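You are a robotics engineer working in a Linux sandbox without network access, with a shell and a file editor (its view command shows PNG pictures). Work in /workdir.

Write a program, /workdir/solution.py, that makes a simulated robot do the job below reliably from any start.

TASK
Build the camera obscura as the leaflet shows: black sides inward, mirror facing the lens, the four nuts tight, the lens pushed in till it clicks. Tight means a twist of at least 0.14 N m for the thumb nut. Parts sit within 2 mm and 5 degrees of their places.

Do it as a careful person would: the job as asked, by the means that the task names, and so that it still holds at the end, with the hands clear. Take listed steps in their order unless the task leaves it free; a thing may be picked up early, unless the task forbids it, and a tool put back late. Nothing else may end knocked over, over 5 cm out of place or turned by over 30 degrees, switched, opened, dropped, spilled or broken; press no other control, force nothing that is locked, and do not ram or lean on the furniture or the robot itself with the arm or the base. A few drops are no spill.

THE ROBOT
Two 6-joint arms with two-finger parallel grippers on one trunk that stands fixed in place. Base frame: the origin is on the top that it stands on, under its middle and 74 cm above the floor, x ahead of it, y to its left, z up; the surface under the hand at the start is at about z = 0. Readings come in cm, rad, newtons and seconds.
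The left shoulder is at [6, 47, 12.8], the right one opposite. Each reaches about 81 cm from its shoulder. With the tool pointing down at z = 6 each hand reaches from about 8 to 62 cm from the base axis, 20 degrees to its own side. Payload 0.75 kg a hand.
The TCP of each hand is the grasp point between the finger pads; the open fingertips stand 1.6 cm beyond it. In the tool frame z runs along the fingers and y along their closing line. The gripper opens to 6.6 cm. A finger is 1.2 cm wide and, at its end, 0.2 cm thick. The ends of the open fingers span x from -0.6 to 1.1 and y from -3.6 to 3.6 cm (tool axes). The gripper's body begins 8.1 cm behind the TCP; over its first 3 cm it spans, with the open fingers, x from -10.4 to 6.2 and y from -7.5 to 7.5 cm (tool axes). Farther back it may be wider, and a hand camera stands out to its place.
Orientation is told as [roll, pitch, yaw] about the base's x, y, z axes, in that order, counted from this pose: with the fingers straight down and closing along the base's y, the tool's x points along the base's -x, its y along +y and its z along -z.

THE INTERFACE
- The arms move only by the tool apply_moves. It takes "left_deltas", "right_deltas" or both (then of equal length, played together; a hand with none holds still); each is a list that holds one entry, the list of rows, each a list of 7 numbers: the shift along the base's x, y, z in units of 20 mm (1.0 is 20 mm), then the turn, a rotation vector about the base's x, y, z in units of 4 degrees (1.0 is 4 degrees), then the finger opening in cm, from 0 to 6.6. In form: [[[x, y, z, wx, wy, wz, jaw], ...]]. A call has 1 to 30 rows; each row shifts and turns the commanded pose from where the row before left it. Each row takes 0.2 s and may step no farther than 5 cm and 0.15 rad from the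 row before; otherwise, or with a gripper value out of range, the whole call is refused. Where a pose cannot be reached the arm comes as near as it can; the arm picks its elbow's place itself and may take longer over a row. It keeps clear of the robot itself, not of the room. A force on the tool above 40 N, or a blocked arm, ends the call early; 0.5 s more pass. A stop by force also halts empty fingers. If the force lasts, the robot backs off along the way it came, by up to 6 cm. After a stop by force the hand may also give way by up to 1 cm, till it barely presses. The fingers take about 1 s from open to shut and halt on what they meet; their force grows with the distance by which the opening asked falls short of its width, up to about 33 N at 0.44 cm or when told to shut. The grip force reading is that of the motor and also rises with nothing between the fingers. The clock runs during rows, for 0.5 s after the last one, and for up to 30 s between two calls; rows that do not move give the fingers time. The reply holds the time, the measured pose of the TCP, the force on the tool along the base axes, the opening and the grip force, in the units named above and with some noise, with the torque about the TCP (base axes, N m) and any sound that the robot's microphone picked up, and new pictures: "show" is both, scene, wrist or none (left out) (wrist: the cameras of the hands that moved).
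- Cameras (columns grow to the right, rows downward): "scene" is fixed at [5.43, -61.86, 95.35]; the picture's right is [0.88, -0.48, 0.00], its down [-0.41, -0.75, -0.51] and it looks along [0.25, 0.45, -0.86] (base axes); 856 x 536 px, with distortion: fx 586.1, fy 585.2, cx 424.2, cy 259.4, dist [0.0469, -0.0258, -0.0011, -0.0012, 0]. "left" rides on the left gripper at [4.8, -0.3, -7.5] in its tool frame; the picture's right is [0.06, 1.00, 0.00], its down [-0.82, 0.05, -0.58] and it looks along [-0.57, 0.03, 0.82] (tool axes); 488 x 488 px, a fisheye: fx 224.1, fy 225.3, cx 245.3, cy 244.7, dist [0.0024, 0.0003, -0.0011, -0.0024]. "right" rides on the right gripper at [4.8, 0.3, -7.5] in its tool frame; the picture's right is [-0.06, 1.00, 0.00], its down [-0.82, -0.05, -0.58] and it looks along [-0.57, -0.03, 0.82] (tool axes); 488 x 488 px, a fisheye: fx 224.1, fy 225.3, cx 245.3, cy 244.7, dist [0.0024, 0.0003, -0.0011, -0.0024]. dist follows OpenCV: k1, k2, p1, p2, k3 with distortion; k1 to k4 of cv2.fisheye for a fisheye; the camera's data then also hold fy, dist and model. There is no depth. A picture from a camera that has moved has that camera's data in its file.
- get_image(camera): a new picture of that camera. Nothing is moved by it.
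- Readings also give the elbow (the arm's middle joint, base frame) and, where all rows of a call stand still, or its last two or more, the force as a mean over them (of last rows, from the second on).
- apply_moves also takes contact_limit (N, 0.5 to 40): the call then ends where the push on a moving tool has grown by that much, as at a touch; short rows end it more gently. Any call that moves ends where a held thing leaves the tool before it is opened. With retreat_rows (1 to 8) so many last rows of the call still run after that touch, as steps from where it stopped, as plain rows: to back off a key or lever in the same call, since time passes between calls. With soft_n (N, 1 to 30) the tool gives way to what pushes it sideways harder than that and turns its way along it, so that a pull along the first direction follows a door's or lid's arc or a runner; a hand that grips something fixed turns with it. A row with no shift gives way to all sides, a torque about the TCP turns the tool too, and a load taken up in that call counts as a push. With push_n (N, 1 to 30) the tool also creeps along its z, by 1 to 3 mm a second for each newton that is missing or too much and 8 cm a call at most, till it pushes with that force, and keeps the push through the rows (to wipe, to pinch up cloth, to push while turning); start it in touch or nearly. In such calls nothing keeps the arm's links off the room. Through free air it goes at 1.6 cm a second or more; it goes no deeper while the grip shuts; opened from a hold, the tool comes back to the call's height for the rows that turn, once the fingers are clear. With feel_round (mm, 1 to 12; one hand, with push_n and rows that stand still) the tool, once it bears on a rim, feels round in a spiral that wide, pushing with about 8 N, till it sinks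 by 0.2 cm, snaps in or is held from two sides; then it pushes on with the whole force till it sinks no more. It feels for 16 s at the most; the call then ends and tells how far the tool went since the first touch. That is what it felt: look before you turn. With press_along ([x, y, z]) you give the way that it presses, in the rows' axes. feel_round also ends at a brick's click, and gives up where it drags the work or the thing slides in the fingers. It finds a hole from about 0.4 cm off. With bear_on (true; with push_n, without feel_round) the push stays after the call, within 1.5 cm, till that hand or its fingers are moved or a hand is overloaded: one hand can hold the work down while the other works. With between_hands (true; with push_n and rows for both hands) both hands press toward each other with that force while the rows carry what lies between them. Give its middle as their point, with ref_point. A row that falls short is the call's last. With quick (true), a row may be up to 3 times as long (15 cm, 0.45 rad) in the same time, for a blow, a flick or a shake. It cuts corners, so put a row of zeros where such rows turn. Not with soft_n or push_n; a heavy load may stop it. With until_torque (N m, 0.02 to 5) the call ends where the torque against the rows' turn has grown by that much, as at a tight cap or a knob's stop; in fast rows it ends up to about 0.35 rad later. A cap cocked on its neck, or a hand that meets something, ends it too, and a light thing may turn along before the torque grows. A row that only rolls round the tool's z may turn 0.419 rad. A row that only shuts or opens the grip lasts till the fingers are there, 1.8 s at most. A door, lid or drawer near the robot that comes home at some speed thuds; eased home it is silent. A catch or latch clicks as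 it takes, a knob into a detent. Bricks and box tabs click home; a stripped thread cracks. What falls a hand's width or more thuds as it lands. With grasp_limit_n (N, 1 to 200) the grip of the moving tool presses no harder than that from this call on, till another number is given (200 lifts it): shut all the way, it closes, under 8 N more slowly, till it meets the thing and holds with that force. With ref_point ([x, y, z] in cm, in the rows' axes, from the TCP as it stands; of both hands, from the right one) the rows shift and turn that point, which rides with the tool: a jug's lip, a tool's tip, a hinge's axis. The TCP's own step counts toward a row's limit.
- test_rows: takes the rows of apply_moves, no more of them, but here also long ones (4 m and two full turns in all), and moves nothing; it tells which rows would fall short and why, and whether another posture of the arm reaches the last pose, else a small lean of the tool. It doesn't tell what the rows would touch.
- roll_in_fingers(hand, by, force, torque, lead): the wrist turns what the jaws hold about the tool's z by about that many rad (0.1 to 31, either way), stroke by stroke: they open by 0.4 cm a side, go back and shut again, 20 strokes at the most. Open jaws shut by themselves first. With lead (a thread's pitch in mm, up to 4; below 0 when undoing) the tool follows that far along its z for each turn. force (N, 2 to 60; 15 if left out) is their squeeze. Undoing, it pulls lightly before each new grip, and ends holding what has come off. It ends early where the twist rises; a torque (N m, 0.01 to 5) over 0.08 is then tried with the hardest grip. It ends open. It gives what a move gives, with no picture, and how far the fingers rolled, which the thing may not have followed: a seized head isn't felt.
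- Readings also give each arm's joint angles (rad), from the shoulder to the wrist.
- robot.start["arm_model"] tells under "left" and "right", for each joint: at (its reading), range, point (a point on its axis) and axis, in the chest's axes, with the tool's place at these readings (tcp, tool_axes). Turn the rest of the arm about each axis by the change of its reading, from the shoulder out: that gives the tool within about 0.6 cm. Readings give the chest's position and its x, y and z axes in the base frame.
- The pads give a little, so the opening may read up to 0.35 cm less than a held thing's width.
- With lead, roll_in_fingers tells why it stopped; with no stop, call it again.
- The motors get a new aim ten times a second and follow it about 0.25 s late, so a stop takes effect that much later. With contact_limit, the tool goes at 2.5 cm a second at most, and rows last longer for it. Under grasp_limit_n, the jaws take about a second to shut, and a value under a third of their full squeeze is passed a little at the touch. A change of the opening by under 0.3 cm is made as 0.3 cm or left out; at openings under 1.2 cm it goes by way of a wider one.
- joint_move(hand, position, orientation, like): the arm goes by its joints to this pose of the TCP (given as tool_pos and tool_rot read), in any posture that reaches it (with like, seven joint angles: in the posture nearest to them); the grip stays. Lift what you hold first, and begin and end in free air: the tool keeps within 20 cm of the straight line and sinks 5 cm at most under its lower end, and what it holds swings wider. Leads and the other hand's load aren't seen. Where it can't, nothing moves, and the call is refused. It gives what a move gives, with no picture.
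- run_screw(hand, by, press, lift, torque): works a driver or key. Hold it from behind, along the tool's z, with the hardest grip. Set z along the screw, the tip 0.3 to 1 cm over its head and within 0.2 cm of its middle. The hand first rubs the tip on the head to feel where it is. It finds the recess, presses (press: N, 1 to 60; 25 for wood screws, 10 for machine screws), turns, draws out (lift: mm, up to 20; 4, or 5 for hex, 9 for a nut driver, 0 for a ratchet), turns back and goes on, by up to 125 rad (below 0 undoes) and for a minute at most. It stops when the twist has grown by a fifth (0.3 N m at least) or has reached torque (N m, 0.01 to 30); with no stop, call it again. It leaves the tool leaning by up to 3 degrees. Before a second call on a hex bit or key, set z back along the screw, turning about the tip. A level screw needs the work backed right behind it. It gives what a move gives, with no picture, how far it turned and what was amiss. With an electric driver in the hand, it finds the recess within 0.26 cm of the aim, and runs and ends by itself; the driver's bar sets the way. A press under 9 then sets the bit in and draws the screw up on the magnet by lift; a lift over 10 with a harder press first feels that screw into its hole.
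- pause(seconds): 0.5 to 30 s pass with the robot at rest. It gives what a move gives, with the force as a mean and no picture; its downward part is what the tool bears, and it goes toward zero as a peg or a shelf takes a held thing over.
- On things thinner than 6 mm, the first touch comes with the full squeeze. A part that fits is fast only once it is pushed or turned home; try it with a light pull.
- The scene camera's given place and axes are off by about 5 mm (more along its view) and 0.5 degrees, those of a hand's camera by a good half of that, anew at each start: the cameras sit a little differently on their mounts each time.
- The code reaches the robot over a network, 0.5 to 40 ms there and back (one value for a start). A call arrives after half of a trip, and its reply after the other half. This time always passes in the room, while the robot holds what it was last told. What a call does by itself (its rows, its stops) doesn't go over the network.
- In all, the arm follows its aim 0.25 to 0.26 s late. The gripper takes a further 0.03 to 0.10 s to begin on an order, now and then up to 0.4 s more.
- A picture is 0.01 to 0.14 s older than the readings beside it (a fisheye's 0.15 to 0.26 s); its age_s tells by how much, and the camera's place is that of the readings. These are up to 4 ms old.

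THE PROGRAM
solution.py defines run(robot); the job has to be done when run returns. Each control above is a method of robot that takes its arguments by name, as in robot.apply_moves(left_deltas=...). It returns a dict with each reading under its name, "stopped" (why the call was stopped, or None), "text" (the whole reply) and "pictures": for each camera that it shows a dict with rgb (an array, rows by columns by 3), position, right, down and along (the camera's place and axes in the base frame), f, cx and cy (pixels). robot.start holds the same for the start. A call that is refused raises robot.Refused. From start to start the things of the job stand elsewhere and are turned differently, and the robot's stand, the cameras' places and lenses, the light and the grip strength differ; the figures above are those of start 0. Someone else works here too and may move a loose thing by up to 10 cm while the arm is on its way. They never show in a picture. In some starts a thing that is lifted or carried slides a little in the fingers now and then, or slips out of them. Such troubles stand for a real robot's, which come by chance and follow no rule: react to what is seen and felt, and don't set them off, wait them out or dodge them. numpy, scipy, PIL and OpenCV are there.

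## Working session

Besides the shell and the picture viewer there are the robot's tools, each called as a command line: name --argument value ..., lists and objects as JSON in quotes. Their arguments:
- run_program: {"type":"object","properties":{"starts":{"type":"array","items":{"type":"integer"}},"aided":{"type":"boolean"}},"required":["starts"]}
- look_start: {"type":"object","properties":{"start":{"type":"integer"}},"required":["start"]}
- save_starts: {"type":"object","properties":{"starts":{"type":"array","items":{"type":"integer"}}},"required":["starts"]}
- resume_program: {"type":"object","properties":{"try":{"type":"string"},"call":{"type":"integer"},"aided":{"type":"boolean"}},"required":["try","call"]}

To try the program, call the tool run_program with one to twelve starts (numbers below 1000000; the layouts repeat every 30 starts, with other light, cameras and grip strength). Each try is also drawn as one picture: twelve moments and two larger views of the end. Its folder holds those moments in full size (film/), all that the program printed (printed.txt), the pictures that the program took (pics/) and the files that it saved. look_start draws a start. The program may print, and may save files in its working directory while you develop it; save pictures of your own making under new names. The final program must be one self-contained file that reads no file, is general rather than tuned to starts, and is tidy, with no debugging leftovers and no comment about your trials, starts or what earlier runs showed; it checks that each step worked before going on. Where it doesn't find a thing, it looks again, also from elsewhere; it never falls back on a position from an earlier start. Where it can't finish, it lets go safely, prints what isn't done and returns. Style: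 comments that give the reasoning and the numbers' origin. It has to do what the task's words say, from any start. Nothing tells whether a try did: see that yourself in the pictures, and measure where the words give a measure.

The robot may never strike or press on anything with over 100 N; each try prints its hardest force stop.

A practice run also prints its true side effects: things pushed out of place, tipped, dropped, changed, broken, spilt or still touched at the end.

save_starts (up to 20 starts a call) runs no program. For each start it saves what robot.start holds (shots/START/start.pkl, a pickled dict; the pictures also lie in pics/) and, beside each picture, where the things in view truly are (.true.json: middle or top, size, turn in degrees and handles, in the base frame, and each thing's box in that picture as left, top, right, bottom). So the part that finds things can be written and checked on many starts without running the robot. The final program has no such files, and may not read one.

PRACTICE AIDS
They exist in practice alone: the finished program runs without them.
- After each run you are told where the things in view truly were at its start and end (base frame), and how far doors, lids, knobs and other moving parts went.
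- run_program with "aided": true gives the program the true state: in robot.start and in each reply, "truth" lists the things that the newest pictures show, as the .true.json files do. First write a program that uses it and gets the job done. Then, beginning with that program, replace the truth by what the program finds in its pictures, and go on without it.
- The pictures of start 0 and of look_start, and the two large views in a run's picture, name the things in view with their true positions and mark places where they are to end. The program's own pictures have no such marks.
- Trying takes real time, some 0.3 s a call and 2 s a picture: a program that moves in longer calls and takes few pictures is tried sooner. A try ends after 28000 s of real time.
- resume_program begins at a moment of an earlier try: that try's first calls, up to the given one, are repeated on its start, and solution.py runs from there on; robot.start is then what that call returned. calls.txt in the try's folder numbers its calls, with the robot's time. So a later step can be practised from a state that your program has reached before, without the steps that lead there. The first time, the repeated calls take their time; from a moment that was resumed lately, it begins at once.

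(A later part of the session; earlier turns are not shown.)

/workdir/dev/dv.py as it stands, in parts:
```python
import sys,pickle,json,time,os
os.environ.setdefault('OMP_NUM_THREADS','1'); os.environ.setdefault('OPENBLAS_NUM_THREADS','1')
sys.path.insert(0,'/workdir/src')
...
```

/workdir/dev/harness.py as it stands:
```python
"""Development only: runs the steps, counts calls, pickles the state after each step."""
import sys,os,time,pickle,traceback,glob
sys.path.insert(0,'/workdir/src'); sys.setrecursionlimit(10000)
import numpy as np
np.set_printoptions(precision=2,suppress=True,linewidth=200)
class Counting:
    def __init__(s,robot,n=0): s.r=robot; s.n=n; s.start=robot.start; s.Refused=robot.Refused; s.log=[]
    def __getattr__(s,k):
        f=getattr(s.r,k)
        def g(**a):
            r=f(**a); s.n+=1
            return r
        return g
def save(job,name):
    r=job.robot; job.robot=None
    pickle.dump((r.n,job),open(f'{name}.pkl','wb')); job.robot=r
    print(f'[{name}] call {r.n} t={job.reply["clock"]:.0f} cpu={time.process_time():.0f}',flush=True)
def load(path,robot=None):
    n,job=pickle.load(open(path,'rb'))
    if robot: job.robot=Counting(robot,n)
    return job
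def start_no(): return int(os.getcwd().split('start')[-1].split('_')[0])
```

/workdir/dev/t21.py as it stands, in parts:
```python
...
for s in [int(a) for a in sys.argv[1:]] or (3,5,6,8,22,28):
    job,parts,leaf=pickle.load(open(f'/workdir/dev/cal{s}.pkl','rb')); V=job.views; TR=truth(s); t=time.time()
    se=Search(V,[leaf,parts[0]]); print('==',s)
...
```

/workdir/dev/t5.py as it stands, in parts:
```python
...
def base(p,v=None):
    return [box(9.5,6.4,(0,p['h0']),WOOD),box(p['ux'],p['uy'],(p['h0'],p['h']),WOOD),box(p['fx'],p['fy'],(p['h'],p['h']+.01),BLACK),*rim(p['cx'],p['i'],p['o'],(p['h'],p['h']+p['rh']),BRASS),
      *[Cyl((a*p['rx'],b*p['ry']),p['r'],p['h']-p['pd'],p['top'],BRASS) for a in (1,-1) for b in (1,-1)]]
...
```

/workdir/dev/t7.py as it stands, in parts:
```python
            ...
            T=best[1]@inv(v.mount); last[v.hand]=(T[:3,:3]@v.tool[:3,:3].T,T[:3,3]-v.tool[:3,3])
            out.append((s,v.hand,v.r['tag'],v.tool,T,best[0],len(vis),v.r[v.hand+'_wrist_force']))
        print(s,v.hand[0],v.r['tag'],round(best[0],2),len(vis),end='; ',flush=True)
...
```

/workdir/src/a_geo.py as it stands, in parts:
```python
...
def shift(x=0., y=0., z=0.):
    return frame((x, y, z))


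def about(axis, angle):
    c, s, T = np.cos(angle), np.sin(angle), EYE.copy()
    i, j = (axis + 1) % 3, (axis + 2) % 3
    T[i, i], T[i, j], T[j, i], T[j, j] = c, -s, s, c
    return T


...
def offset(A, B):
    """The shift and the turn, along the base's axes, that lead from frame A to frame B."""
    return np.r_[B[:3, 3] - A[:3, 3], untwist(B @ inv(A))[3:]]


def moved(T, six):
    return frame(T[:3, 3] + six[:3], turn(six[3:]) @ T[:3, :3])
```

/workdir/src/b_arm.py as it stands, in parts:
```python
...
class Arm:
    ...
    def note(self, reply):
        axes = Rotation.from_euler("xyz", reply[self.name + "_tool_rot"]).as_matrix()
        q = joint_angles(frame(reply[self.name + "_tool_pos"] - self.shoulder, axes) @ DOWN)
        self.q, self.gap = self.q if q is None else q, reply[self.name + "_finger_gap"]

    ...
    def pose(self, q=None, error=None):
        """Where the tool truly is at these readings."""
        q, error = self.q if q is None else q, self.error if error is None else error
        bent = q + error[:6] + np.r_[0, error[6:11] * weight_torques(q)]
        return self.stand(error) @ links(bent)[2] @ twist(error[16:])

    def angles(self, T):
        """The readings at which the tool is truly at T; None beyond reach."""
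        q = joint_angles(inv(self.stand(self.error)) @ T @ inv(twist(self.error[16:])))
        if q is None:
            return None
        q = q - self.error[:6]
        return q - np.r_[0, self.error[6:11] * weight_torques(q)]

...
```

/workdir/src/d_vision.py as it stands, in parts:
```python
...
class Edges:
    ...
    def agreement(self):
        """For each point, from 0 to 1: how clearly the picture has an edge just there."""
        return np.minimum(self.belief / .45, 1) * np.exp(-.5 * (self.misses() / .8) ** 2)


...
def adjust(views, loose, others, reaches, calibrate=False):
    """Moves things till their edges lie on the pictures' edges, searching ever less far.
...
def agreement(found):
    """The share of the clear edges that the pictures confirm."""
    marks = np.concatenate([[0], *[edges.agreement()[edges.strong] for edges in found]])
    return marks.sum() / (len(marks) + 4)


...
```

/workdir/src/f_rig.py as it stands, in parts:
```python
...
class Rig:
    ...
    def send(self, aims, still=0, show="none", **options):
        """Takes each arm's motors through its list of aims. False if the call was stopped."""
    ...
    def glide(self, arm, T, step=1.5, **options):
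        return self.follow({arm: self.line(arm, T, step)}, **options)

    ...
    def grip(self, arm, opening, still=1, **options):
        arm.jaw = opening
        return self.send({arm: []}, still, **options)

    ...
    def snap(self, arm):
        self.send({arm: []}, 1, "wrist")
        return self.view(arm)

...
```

resume_program --try "014_start26" --call 39

```text
start 26: the program ran to its end; ended at 162 s after 27 calls; force stops 1, the hardest at 48 N; side effects: none; picture: runs/015_start26/film.png
truly, at the start (base frame, cm): camera base middle [35.9, -4.3, 5.5], turned -82.0 degrees; mirror block middle [8.2, -30.2, 3.1], turned -109.0 degrees; grooved post middle [25.0, 5.6, 4.0], turned 167.0 degrees; grooved post middle [36.7, 43.4, 4.0], turned -145.0 degrees; grooved post middle [8.9, 34.0, 4.0], turned 135.0 degrees; grooved post middle [22.6, 14.3, 4.0], turned 3.0 degrees; side panel middle [12.1, 17.0, 4.6], turned -77.0 degrees; side panel middle [28.8, 16.5, 4.6], turned -87.0 degrees; end panel middle [31.8, 31.3, 4.6], turned -87.0 degrees; lens board middle [21.1, 37.3, 4.6], turned -71.0 degrees; top plate middle [22.4, -25.6, 1.4], turned -87.0 degrees; frosted screen middle [55.8, -36.3, 0.7], turned 88.0 degrees; viewing hood middle [39.3, -27.0, 2.8], turned -116.0 degrees; thumb nut middle [37.9, 14.3, 0.6], turned 40.0 degrees; thumb nut middle [6.3, -4.6, 0.6], turned 110.0 degrees; thumb nut middle [6.9, -10.2, 0.6], turned -55.0 degrees
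truly, at the end (base frame, cm): camera base middle [31.2, -6.5, 5.5], turned -63.0 degrees; mirror block middle [8.2, -30.2, 3.1], turned -109.0 degrees; grooved post middle [25.0, 5.6, 4.0], turned 167.0 degrees; grooved post middle [36.7, 43.4, 4.0], turned -145.0 degrees; grooved post middle [8.9, 34.0, 4.0], turned 135.0 degrees; grooved post middle [22.6, 14.3, 4.0], turned 3.0 degrees; side panel middle [12.1, 17.0, 4.6], turned -77.0 degrees; side panel middle [28.8, 16.5, 4.6], turned -87.0 degrees; end panel middle [31.8, 31.3, 4.6], turned -87.0 degrees; lens board middle [21.1, 37.3, 4.6], turned -71.0 degrees; top plate middle [22.4, -25.6, 1.4], turned -87.0 degrees; frosted screen middle [55.8, -36.3, 0.7], turned 88.0 degrees; viewing hood middle [39.3, -27.0, 2.8], turned -116.0 degrees; thumb nut middle [37.9, 14.3, 0.6], turned 40.0 degrees; thumb nut middle [6.3, -4.6, 0.6], turned 110.0 degrees; thumb nut middle [6.9, -10.2, 0.6], turned -55.0 degrees
ed one ['stopped in row 4 (right hand): the arm was blocked; the commanded pose is now the measured one']
move t141 miss [ 1.33  0.19 -5.2  -4.93  3.51 -6.8 ] dq [-21.17 151.36 -84.68   6.48  38.45  96.79] F None gap 6.08
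   stop: stopped in row 6 (right hand): the arm was blocked; the commanded pose is now the measured one ['stopped in row 6 (right hand): the arm was blocked; the commanded pose is now the measured one']
move t142 miss [ 1.52 -0.47 -8.75 -8.82  4.78 -8.66] dq [-29.15 217.28 -65.9   -2.62  23.45 122.06] F None gap 6.08
   stop: stopped in row 5 (right hand): the held thing left the tool; the commanded pose is now the measured one ['stopped in row 5 (right hand): the held thing left the tool; the commanded pose is now the measured one']
move t144 miss [  2.58   0.43  -4.79  -4.86   2.24 -11.22] dq [ -39.82  162.02 -101.39   -3.17   32.33  156.43] F None gap 0.0
move t147 miss [ 0.1   0.13 -0.35 -0.46  0.53 -0.24] dq [ -2.62  15.77 -12.41   4.6    8.05   0.75] F [4.77, 9.33, 0.75] gap 0.0
down7 t148 miss [-0.08 -0.03  0.3   0.17 -0.33  0.31] dq [ 2.88 -8.23  2.54 -3.92  0.45 -1.5 ] F [1.13, 0.98, 2.65] gap 0.0
down4 t150 miss [-0.09 -0.01  0.17  0.21  0.08  0.01] dq [ 0.37 -5.26  2.32  3.13  0.25 -0.83] F [0.2, 1.13, 2.81] gap 0.0
down2 t152 miss [-0.03 -0.28 -0.2  -0.14  0.26 -0.05] dq [-3.55 -2.57 11.72  3.19 -4.92 -4.12] F [0.03, 1.36, 3.13] gap 0.0
down1 t153 miss [ 0.07 -0.08 -0.01 -0.04 -0.14 -0.06] dq [-1.06 -1.28  2.6  -2.75 -1.84  1.24] F [-0.5, -1.42, 2.13] gap 0.0
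down0 t154 miss [-0.02  0.13  0.08  0.16  0.2  -0.09] dq [-0.14  1.49 -5.48  4.82  3.07 -0.81] F [0.47, 0.41, 2.93] gap 0.0
down-0.5 t155 miss [-0.04  0.12  0.49  0.3  -0.35  0.31] dq [ 3.35 -9.35 -2.58 -3.54  4.35 -0.37] F [-0.3, 1.65, 17.39] gap 0.0
down-1 t156 miss [-0.01  0.16  0.98  0.64 -0.35  0.14] dq [  1.87 -18.69  -5.19  -0.58  11.15  -0.03] F [-2.71, -3.19, 26.05] gap 0.0
   stop: stopped in row 4 (right hand): the force on the tool passed its limit at 48 N (the readings are from after the stop); the commanded pose is now the measured one ['stopped in row 4 (right hand): the force on the tool passed its limit at 48 N (the readings are from after the stop); the commanded pose is now the measured one']
down-1.5 t157 miss [ 0.09  0.34  1.48  1.48 -0.72 -0.27] dq [  1.13 -29.98  -4.41   0.45   5.56   5.95] F [-4.75, -8.7, 40.22] gap 0.0
open t160 miss [ 0.13  0.37  1.55  1.58 -0.78 -0.27] dq [  0.69 -30.89  -5.47   0.33   5.53   5.56] F [0.39, 0.81, 0.21] gap 6.57
```

```bash
cd /workdir; head -30 runs/015_start26/printed.txt | cut -c1-170 | grep -v stop:;  grep -n stop: runs/015_start26/printed.txt | cut -c1-90; python -c "
import pickle,sys; sys.path.insert(0,'dev')
s=pickle.load(open('shots/26/start.pkl','rb')); print(s['arm_model']['right'].keys())"
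```

```text
lift1 t114 miss [-0.2  -0.29 -0.96 -1.    0.46  0.23] dq [ 1.32 11.94 11.72 -3.77 -4.8  -1.76] F [-3.05, -5.39, -8.48] gap 6.08
lift2 t115 miss [-0.3  -0.2  -1.4  -1.19  1.02 -0.27] dq [ 1.58 22.69  7.63  2.57 -3.14  5.5 ] F [-3.71, -5.29, -13.32] gap 6.08
lift3 t117 miss [-0.13 -0.21 -1.6  -1.57  0.93 -0.14] dq [ 0.97 30.8   0.03 -2.88  0.93  3.9 ] F [2.5, 3.37, -15.75] gap 6.08
lift4 t119 miss [ 0.09  0.05 -1.44 -1.33  0.93  0.01] dq [ -0.49  38.83 -19.94  -0.46   9.49  -0.69] F [5.15, 7.69, -18.49] gap 6.08
lift5 t120 miss [ 0.05  0.07 -2.13 -1.58  1.22  0.08] dq [ -0.24  48.42 -13.73   1.2    0.21  -1.99] F None gap 6.08
lift6 t122 miss [-0.3  -0.43 -3.16 -3.01  2.3  -0.31] dq [-0.63 56.28  8.1   1.99  1.79  4.05] F [2.24, 3.54, -16.27] gap 6.08
lift7 t124 miss [ 0.12  0.12 -2.48 -2.09  1.63  0.23] dq [ -0.98  61.19 -24.23   1.67   9.34  -5.37] F [9.12, 13.03, -18.68] gap 6.08
lift8 t126 miss [-0.1  -0.11 -3.17 -3.16  2.13  0.21] dq [  1.44  67.59 -11.86  -1.95  10.85  -2.33] F [2.46, 3.12, -16.32] gap 6.08
lift9 t128 miss [ 0.2  -0.15 -3.59 -3.    2.08 -0.45] dq [-4.01 70.89 -3.8  -1.23 -3.27  3.61] F None gap 6.08
lift10 t130 miss [-0.14 -0.15 -3.75 -3.6   2.73  0.23] dq [ 0.13 73.2  -1.86  1.94  7.61 -4.38] F [5.1, 6.95, -16.9] gap 6.08
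lift10 t132 miss [ 0.24  0.31 -3.03 -2.52  1.79 -0.39] dq [  0.1   75.09 -30.52  -0.23   9.4    6.68] F None gap 6.08
lift10 t134 miss [ 0.08  0.05 -3.43 -3.26  2.12  0.09] dq [  0.89  75.17 -16.64  -3.25   9.37  -0.89] F [12.15, 16.23, -12.31] gap 6.08
p t140 miss [-0.    0.04 -3.35 -3.26  2.12  0.09] dq [  2.    72.34 -14.27  -3.17   9.84   0.22] F [11.68, 16.07, -12.03] gap 6.08
move t141 miss [ 1.33  0.19 -5.2  -4.93  3.51 -6.8 ] dq [-21.17 151.36 -84.68   6.48  38.45  96.79] F None gap 6.08
move t142 miss [ 1.52 -0.47 -8.75 -8.82  4.78 -8.66] dq [-29.15 217.28 -65.9   -2.62  23.45 122.06] F None gap 6.08
move t144 miss [  2.58   0.43  -4.79  -4.86   2.24 -11.22] dq [ -39.82  162.02 -101.39   -3.17   32.33  156.43] F None gap 0.0
move t147 miss [ 0.1   0.13 -0.35 -0.46  0.53 -0.24] dq [ -2.62  15.77 -12.41   4.6    8.05   0.75] F [4.77, 9.33, 0.75] gap 0.0
down7 t148 miss [-0.08 -0.03  0.3   0.17 -0.33  0.31] dq [ 2.88 -8.23  2.54 -3.92  0.45 -1.5 ] F [1.13, 0.98, 2.65] gap 0.0
down4 t150 miss [-0.09 -0.01  0.17  0.21  0.08  0.01] dq [ 0.37 -5.26  2.32  3.13  0.25 -0.83] F [0.2, 1.13, 2.81] gap 0.0
down2 t152 miss [-0.03 -0.28 -0.2  -0.14  0.26 -0.05] dq [-3.55 -2.57 11.72  3.19 -4.92 -4.12] F [0.03, 1.36, 3.13] gap 0.0
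down1 t153 miss [ 0.07 -0.08 -0.01 -0.04 -0.14 -0.06] dq [-1.06 -1.28  2.6  -2.75 -1.84  1.24] F [-0.5, -1.42, 2.13] gap 0.0
down0 t154 miss [-0.02  0.13  0.08  0.16  0.2  -0.09] dq [-0.14  1.49 -5.48  4.82  3.07 -0.81] F [0.47, 0.41, 2.93] gap 0.0
down-0.5 t155 miss [-0.04  0.12  0.49  0.3  -0.35  0.31] dq [ 3.35 -9.35 -2.58 -3.54  4.35 -0.37] F [-0.3, 1.65, 17.39] gap 0.0
5:   stop: stopped in row 5 (right hand): the arm was blocked; the commanded pose is now t
8:   stop: stopped in row 8 (right hand): the arm was blocked; the commanded pose is now t
11:   stop: stopped in row 7 (right hand): the arm was blocked; the commanded pose is now 
14:   stop: stopped in row 7 (right hand): the arm was blocked; the commanded pose is now 
18:   stop: stopped in row 4 (right hand): the arm was blocked; the commanded pose is now 
20:   stop: stopped in row 6 (right hand): the arm was blocked; the commanded pose is now 
22:   stop: stopped in row 5 (right hand): the held thing left the tool; the commanded pos
32:   stop: stopped in row 4 (right hand): the force on the tool passed its limit at 48 N 
dict_keys(['at', 'range', 'point', 'axis', 'slides', 'tcp', 'tool_axes'])
```

```bash
cd /workdir
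cat > solution.py <<'E'
import os; os.environ['OPENBLAS_NUM_THREADS']='1'
import sys; sys.path.insert(0,'/workdir/dev')
from harness import *
from g_survey import *
import dv,u
def run(robot):
    cv2.setNumThreads(1)
    job=load(f'/workdir/runs/014_start26/lifted.pkl',robot); base=job.base; arm,G,T0=job.arm,job.G,job.T0
    arm.note(robot.start); job.reply=robot.start; arm.aim=arm.q; arm.jaw=0
    def rep(t,T): r=job.reply; print(t,offset(T,arm.pose())/np.repeat([1,DEG],3),'dq',np.round((arm.q-arm.angles(T))*1e3).astype(int),'F',r.get(arm.name+'_wrist_force'),'gap',arm.gap)
    def go(T,n,lift):
        a=job.last; job.last=T; w=offset(a,T)
        job.send({arm:[arm.angles(shift(z=lift)@moved(a,w*(k+1)/n)) for k in range(n)]},still=1)
    job.last=T0; L=1.2
    go(T0,2,L); rep('up',T0)
    B=T0@inv(G)
    for name,dx,dy,a in [('y',0,-2,0),('y',0,-4,0),('y',0,-6,0),('y',0,-3,0),('y',0,1,0),('x',-2,1,0),('x',-4,1,0),('x',-5,0,0),('x',-2,0,0),('x',1,0,0),('r',1,0,20),('r',1,0,40),('r',1,0,70),('r',1,0,40),('r',0,0,20)]:
        T=shift(dx,dy)@B@about(2,a*DEG)@G; go(T,10,L); rep(f'{name}{dx},{dy},{a}',T)
    v=job.snap(arm); base.T=T=arm.pose()@inv(G)
    E=adjust([v],{base:np.array([1,1,2,.05,.1,.05])},[],(16,12,8,6,4,2,1.5)); print('  fit %.2f'%agreement(E),offset(T,base.T)/np.repeat([1,DEG],3),base.T[:3,3])
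    go(job.last,2,0)
    job.grip(arm,6.6,3)
    job.glide(arm,shift(z=12)@arm.pose(),still=2)
E
```

```text
(no output)
```

resume_program --try "014_start26" --call 39

```text
start 26: the program ran to its end; ended at 161 s after 20 calls; force stops 0; side effects: none; picture: runs/016_start26/film.png
truly, at the start (base frame, cm): camera base middle [35.9, -4.3, 5.5], turned -82.0 degrees; mirror block middle [8.2, -30.2, 3.1], turned -109.0 degrees; grooved post middle [25.0, 5.6, 4.0], turned 167.0 degrees; grooved post middle [36.7, 43.4, 4.0], turned -145.0 degrees; grooved post middle [8.9, 34.0, 4.0], turned 135.0 degrees; grooved post middle [22.6, 14.3, 4.0], turned 3.0 degrees; side panel middle [12.1, 17.0, 4.6], turned -77.0 degrees; side panel middle [28.8, 16.5, 4.6], turned -87.0 degrees; end panel middle [31.8, 31.3, 4.6], turned -87.0 degrees; lens board middle [21.1, 37.3, 4.6], turned -71.0 degrees; top plate middle [22.4, -25.6, 1.4], turned -87.0 degrees; frosted screen middle [55.8, -36.3, 0.7], turned 88.0 degrees; viewing hood middle [39.3, -27.0, 2.8], turned -116.0 degrees; thumb nut middle [37.9, 14.3, 0.6], turned 40.0 degrees; thumb nut middle [6.3, -4.6, 0.6], turned 110.0 degrees; thumb nut middle [6.9, -10.2, 0.6], turned -55.0 degrees
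truly, at the end (base frame, cm): camera base middle [35.5, -4.4, 5.5], turned -49.0 degrees; mirror block middle [8.2, -30.2, 3.1], turned -109.0 degrees; grooved post middle [25.0, 5.6, 4.0], turned 165.0 degrees; grooved post middle [36.7, 43.4, 4.0], turned -145.0 degrees; grooved post middle [8.9, 34.0, 4.0], turned 135.0 degrees; grooved post middle [22.6, 14.3, 4.0], turned 3.0 degrees; side panel middle [12.1, 17.0, 4.6], turned -77.0 degrees; side panel middle [28.8, 16.5, 4.6], turned -87.0 degrees; end panel middle [31.8, 31.3, 4.6], turned -87.0 degrees; lens board middle [21.1, 37.3, 4.6], turned -71.0 degrees; top plate middle [22.4, -25.6, 1.4], turned -87.0 degrees; frosted screen middle [55.8, -36.3, 0.7], turned 88.0 degrees; viewing hood middle [39.3, -27.0, 2.8], turned -116.0 degrees; thumb nut middle [37.9, 14.3, 0.6], turned 40.0 degrees; thumb nut middle [6.3, -4.6, 0.6], turned 110.0 degrees; thumb nut middle [6.9, -10.2, 0.6], turned -55.0 degrees
up [-0.18 -0.28  0.05 -0.97  0.58  0.23] dq [ 0  2 -5 -2 23 -3] F [-4.4, -6.7, -5.7] gap 6.08
y0,-2,0 [-0.69  0.58 -0.02 -0.13  0.48  0.48] dq [ 16   7 -12   6  12   5] F [8.7, 17.5, 2.9] gap 6.08
y0,-4,0 [-0.99  1.03  0.01  0.07  0.8   0.73] dq [ 24  12 -21  13  17   7] F [5.7, 16.8, 2.3] gap 6.08
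y0,-6,0 [-1.01  0.99  0.01 -0.14  0.9   0.81] dq [ 25  11 -20  12  20   6] F [4.4, 14.9, 2.8] gap 6.08
y0,-3,0 [-0.18 -0.81  0.09 -1.53  0.95 -0.52] dq [-6 -5  6 -4 30  5] F [-7.8, -13.3, -3.3] gap 6.08
y0,1,0 [ 0.13 -1.01  0.04 -1.67  0.63 -0.9 ] dq [-10  -6  10  -8  26   8] F [-8.5, -16.1, -1.7] gap 6.09
x-2,1,0 [ 1.42 -1.03  0.03 -1.32 -0.38 -1.47] dq [-27   9 -17 -20  24   5] F [15.3, 8.2, 1.9] gap 6.09
x-4,1,0 [ 1.72 -1.    0.03 -1.22 -0.63 -1.67] dq [-31  11 -20 -22  22   6] F [16.0, 6.3, 4.8] gap 6.08
x-5,0,0 [ 1.06 -0.45  0.02 -0.95 -0.39 -1.3 ] dq [-17  12 -23 -16  21  11] F [15.7, 10.8, 3.2] gap 6.08
x-2,0,0 [-1.27 -0.22  0.08 -1.31  1.13  0.07] dq [ 17 -11  17   4  24  14] F [-11.2, -11.6, -2.4] gap 6.08
x1,0,0 [-1.45  0.26  0.12 -0.92  1.3   0.52] dq [22 -6  6 10 26 10] F [-12.0, -10.7, -1.3] gap 6.08
r1,0,20 [-0.49 -0.29  0.07 -1.22  1.2  -2.28] dq [ 2  1 -5  5 33 41] F [-7.7, -9.8, -2.6] gap 6.15
r1,0,40 [-0.2  -0.42  0.05 -0.96  0.72 -3.65] dq [-2 -3  3  0 20 62] F [-3.1, -4.9, 0.5] gap 6.23
r1,0,70 [-0.1  -0.58  0.12 -1.01  1.07 -3.54] dq [-7 -2  1  5 27 54] F [-2.2, -5.0, 1.8] gap 6.45
r1,0,40 [-0.35 -0.14  0.06 -0.97  0.88  3.58] dq [  3   5 -12   2  29 -60] F [3.7, 3.8, 4.5] gap 6.17
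r0,0,20 [ 0.12 -0.15  0.02 -0.77  0.17  2.81] dq [ -1   7 -14  -6  19 -49] F [10.6, 9.6, 5.8] gap 6.4
  fit 0.69 [-0.24  0.31 -0.    0.95 -0.16 10.35] [36.59 -4.13  0.28]
```

```bash
cd /workdir; wc -l src/*.py dev/*.py; cat src/a_geo.py src/b_arm.py
```

```text
    78 src/a_geo.py
    95 src/b_arm.py
   215 src/c_shapes.py
   205 src/d_vision.py
   235 src/e_find.py
   216 src/f_rig.py
    84 src/g_survey.py
    50 dev/arm0.py
    60 dev/cal.py
    40 dev/dv.py
    21 dev/fake.py
    32 dev/fitshape.py
    22 dev/harness.py
    11 dev/mont.py
    28 dev/parts.py
    12 dev/plot.py
    14 dev/t1.py
    16 dev/t10.py
     7 dev/t11.py
    12 dev/t12.py
    18 dev/t13.py
    10 dev/t14.py
    34 dev/t15.py
    24 dev/t16.py
    12 dev/t17.py
    30 dev/t18.py
    25 dev/t19.py
    28 dev/t2.py
    14 dev/t20.py
    14 dev/t21.py
    11 dev/t22.py
    17 dev/t23.py
    10 dev/t3.py
    10 dev/t4.py
    15 dev/t5.py
    51 dev/t6.py
    27 dev/t7.py
    32 dev/t8.py
    15 dev/t9.py
    18 dev/tab.py
    31 dev/u.py
   188 dev/vis.py
  2087 total
import functools
import itertools

import cv2
import numpy as np
from scipy.spatial.transform import Rotation

# ---------------------------------------------------------------- frames (cm, rad)

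EYE = np.eye(4)
DEG = np.pi / 180


def frame(place=(0, 0, 0), axes=EYE[:3, :3]):
    T = EYE.copy()
    T[:3, :3], T[:3, 3] = axes, place
    return T


def turn(vector):
    return cv2.Rodrigues(np.array(vector, float))[0]


def twist(six):
    """A shift and a rotation vector as a frame."""
    return frame(six[:3], turn(six[3:]))


def untwist(T):
    return np.r_[T[:3, 3], Rotation.from_matrix(T[:3, :3]).as_rotvec()]


def shift(x=0., y=0., z=0.):
    return frame((x, y, z))


def about(axis, angle):
    c, s, T = np.cos(angle), np.sin(angle), EYE.copy()
    i, j = (axis + 1) % 3, (axis + 2) % 3
    T[i, i], T[i, j], T[j, i], T[j, j] = c, -s, s, c
    return T


def flat(x, y, yaw, z=0.):
    return shift(x, y, z) @ about(2, yaw)


def yaw_of(T):
    return np.arctan2(T[1, 0], T[0, 0])


def inv(T):
    return frame(-T[:3, 3] @ T[:3, :3], T[:3, :3].T)


def at(T, points):
    return np.asarray(points, float) @ T[:3, :3].T + T[:3, 3]


def norm(v):
    return np.sqrt(np.square(v).sum(-1))


def unit(v):
    return v / (norm(v)[..., None] + 1e-12)


def wrap(angle):
    return (angle + np.pi) % (2 * np.pi) - np.pi


def offset(A, B):
    """The shift and the turn, along the base's axes, that lead from frame A to frame B."""
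    return np.r_[B[:3, 3] - A[:3, 3], untwist(B @ inv(A))[3:]]


def moved(T, six):
    return frame(T[:3, 3] + six[:3], turn(six[3:]) @ T[:3, :3])
from a_geo import *

# ---------------------------------------------------------------- arms

DOWN = about(1, np.pi)  # the tool's axes where its orientation reads zero
OPEN = 6.6
# Link lengths and joint ranges as in robot.start["arm_model"], without its locked third joint.
ELBOW_OUT, UPPER_ARM, FOREARM, HAND = 5.95, 30., 30., 19.98
LOW = np.array([-3.05, -1.81, .03, -3.05, -1.83, -3.05])
HIGH = np.array([3.05, 1.22, 3.10, 3.05, 2.19, 3.05])
# How far a motor's aim has to lead its joint before friction lets go (rad).
STICK = np.array([3, 15, 5, 3, 3, 3]) * 1e-3
# The true tool differs from the read one by an offset of each joint, a sag of five joints per
# N m of weight, a shift and tilt of the shoulder, and a shift and turn of the tool. These are
# the expected sizes of those 22 numbers; their values are measured anew with the cameras.
ERROR_SIZE = np.r_[np.array([1, 1.2, 1.5, 3, 3, 3, .1, .3, .8, .8, .8]) * DEG,
                   .6, .3, .6, .3 * DEG, .3 * DEG, .15, .1, .3, [.25 * DEG] * 3]


def links(q):
    """Frames of the upper arm, forearm and tool, seen from the shoulder."""
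    upper = about(2, q[0]) @ about(1, q[1])
    fore = upper @ shift(ELBOW_OUT, 0, UPPER_ARM) @ about(1, q[2])
    wrist = fore @ shift(z=FOREARM) @ about(2, q[3]) @ about(1, q[4]) @ about(2, q[5])
    return upper, fore, wrist @ shift(z=HAND)


def joint_angles(T):
    """The elbow-up inverse of links(); None beyond reach."""
    wrist = T[:3, 3] - HAND * T[:3, 2]
    upper, kink = np.hypot(ELBOW_OUT, UPPER_ARM), np.arctan2(ELBOW_OUT, UPPER_ARM)
    cosine = (wrist @ wrist - upper ** 2 - FOREARM ** 2) / (2 * upper * FOREARM)
    if abs(cosine) >= 1:
        return None
    bend, waist = np.arccos(cosine), np.arctan2(wrist[1], wrist[0])
    pitch = (np.arctan2(np.hypot(*wrist[:2]), wrist[2]) - kink
             - np.arctan2(FOREARM * np.sin(bend), upper + FOREARM * cosine))
    M = (about(2, waist) @ about(1, pitch + bend + kink)).T @ T
    return np.array([waist, pitch, bend + kink, np.arctan2(M[1, 2], M[0, 2]),
                     np.arccos(np.clip(M[2, 2], -1, 1)), np.arctan2(M[2, 1], -M[2, 0])])


def weight_torques(q):
    """About what the links' weight (some 0.8 kg each) twists the joints with, in N m."""
    upper, fore, tool = links(q)
    elbow, wrist = fore[:3, 3], at(fore, (0, 0, FOREARM))
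    middles = np.array([.7 * elbow, (elbow + wrist) / 2, at(tool, (-1, 0, 8 - HAND))])
    hinges = [(0, 0 * elbow, upper[:3, 1]), (1, elbow, fore[:3, 1]), (2, wrist, fore[:3, 2]),
              (2, wrist, (fore @ about(2, q[3]))[:3, 1]), (2, wrist, tool[:3, 2])]
    levers = [((middles[first:] - point).sum(0), axis) for first, point, axis in hinges]
    return .08 * np.array([lever[0] * axis[1] - lever[1] * axis[0] for lever, axis in levers])


class Arm:
    """One arm: its readings, what they truly mean, and where its motors are aimed."""

    def __init__(self, name, start):
        self.name, self.side = name, 1 if name == "left" else -1
        self.shoulder = np.add(start["chest position"], start["arm_model"][name]["point"][1])
        self.error = np.zeros(len(ERROR_SIZE))
        self.note(start)
        self.aim, self.jaw, self.load = self.q, OPEN, None
        picture = start["pictures"][name]
        axes = np.stack([picture[key] for key in ("right", "down", "along")], 1)
        self.mount = twist(untwist(inv(self.as_read(self.q)) @ frame(picture["position"], axes)))

    def note(self, reply):
        axes = Rotation.from_euler("xyz", reply[self.name + "_tool_rot"]).as_matrix()
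        q = joint_angles(frame(reply[self.name + "_tool_pos"] - self.shoulder, axes) @ DOWN)
        self.q, self.gap = self.q if q is None else q, reply[self.name + "_finger_gap"]

    def as_read(self, q):
        return shift(*self.shoulder) @ links(q)[2]

    def stand(self, error):
        return frame(self.shoulder + error[11:14], turn([*error[14:16], 0]))

    def pose(self, q=None, error=None):
        """Where the tool truly is at these readings."""
        q, error = self.q if q is None else q, self.error if error is None else error
        bent = q + error[:6] + np.r_[0, error[6:11] * weight_torques(q)]
        return self.stand(error) @ links(bent)[2] @ twist(error[16:])

    def angles(self, T):
        """The readings at which the tool is truly at T; None beyond reach."""
        q = joint_angles(inv(self.stand(self.error)) @ T @ inv(twist(self.error[16:])))
        if q is None:
            return None
        q = q - self.error[:6]
        return q - np.r_[0, self.error[6:11] * weight_torques(q)]

    def rows(self, aims):
        """Rows for apply_moves that take the motors' aim through these joint angles."""
        poses = [self.as_read(q) for q in (self.aim, *aims)]
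        return [[*(offset(a, b) / np.repeat([2, 4 * DEG], 3)).tolist(), self.jaw] for a, b in zip(poses, poses[1:])]
```

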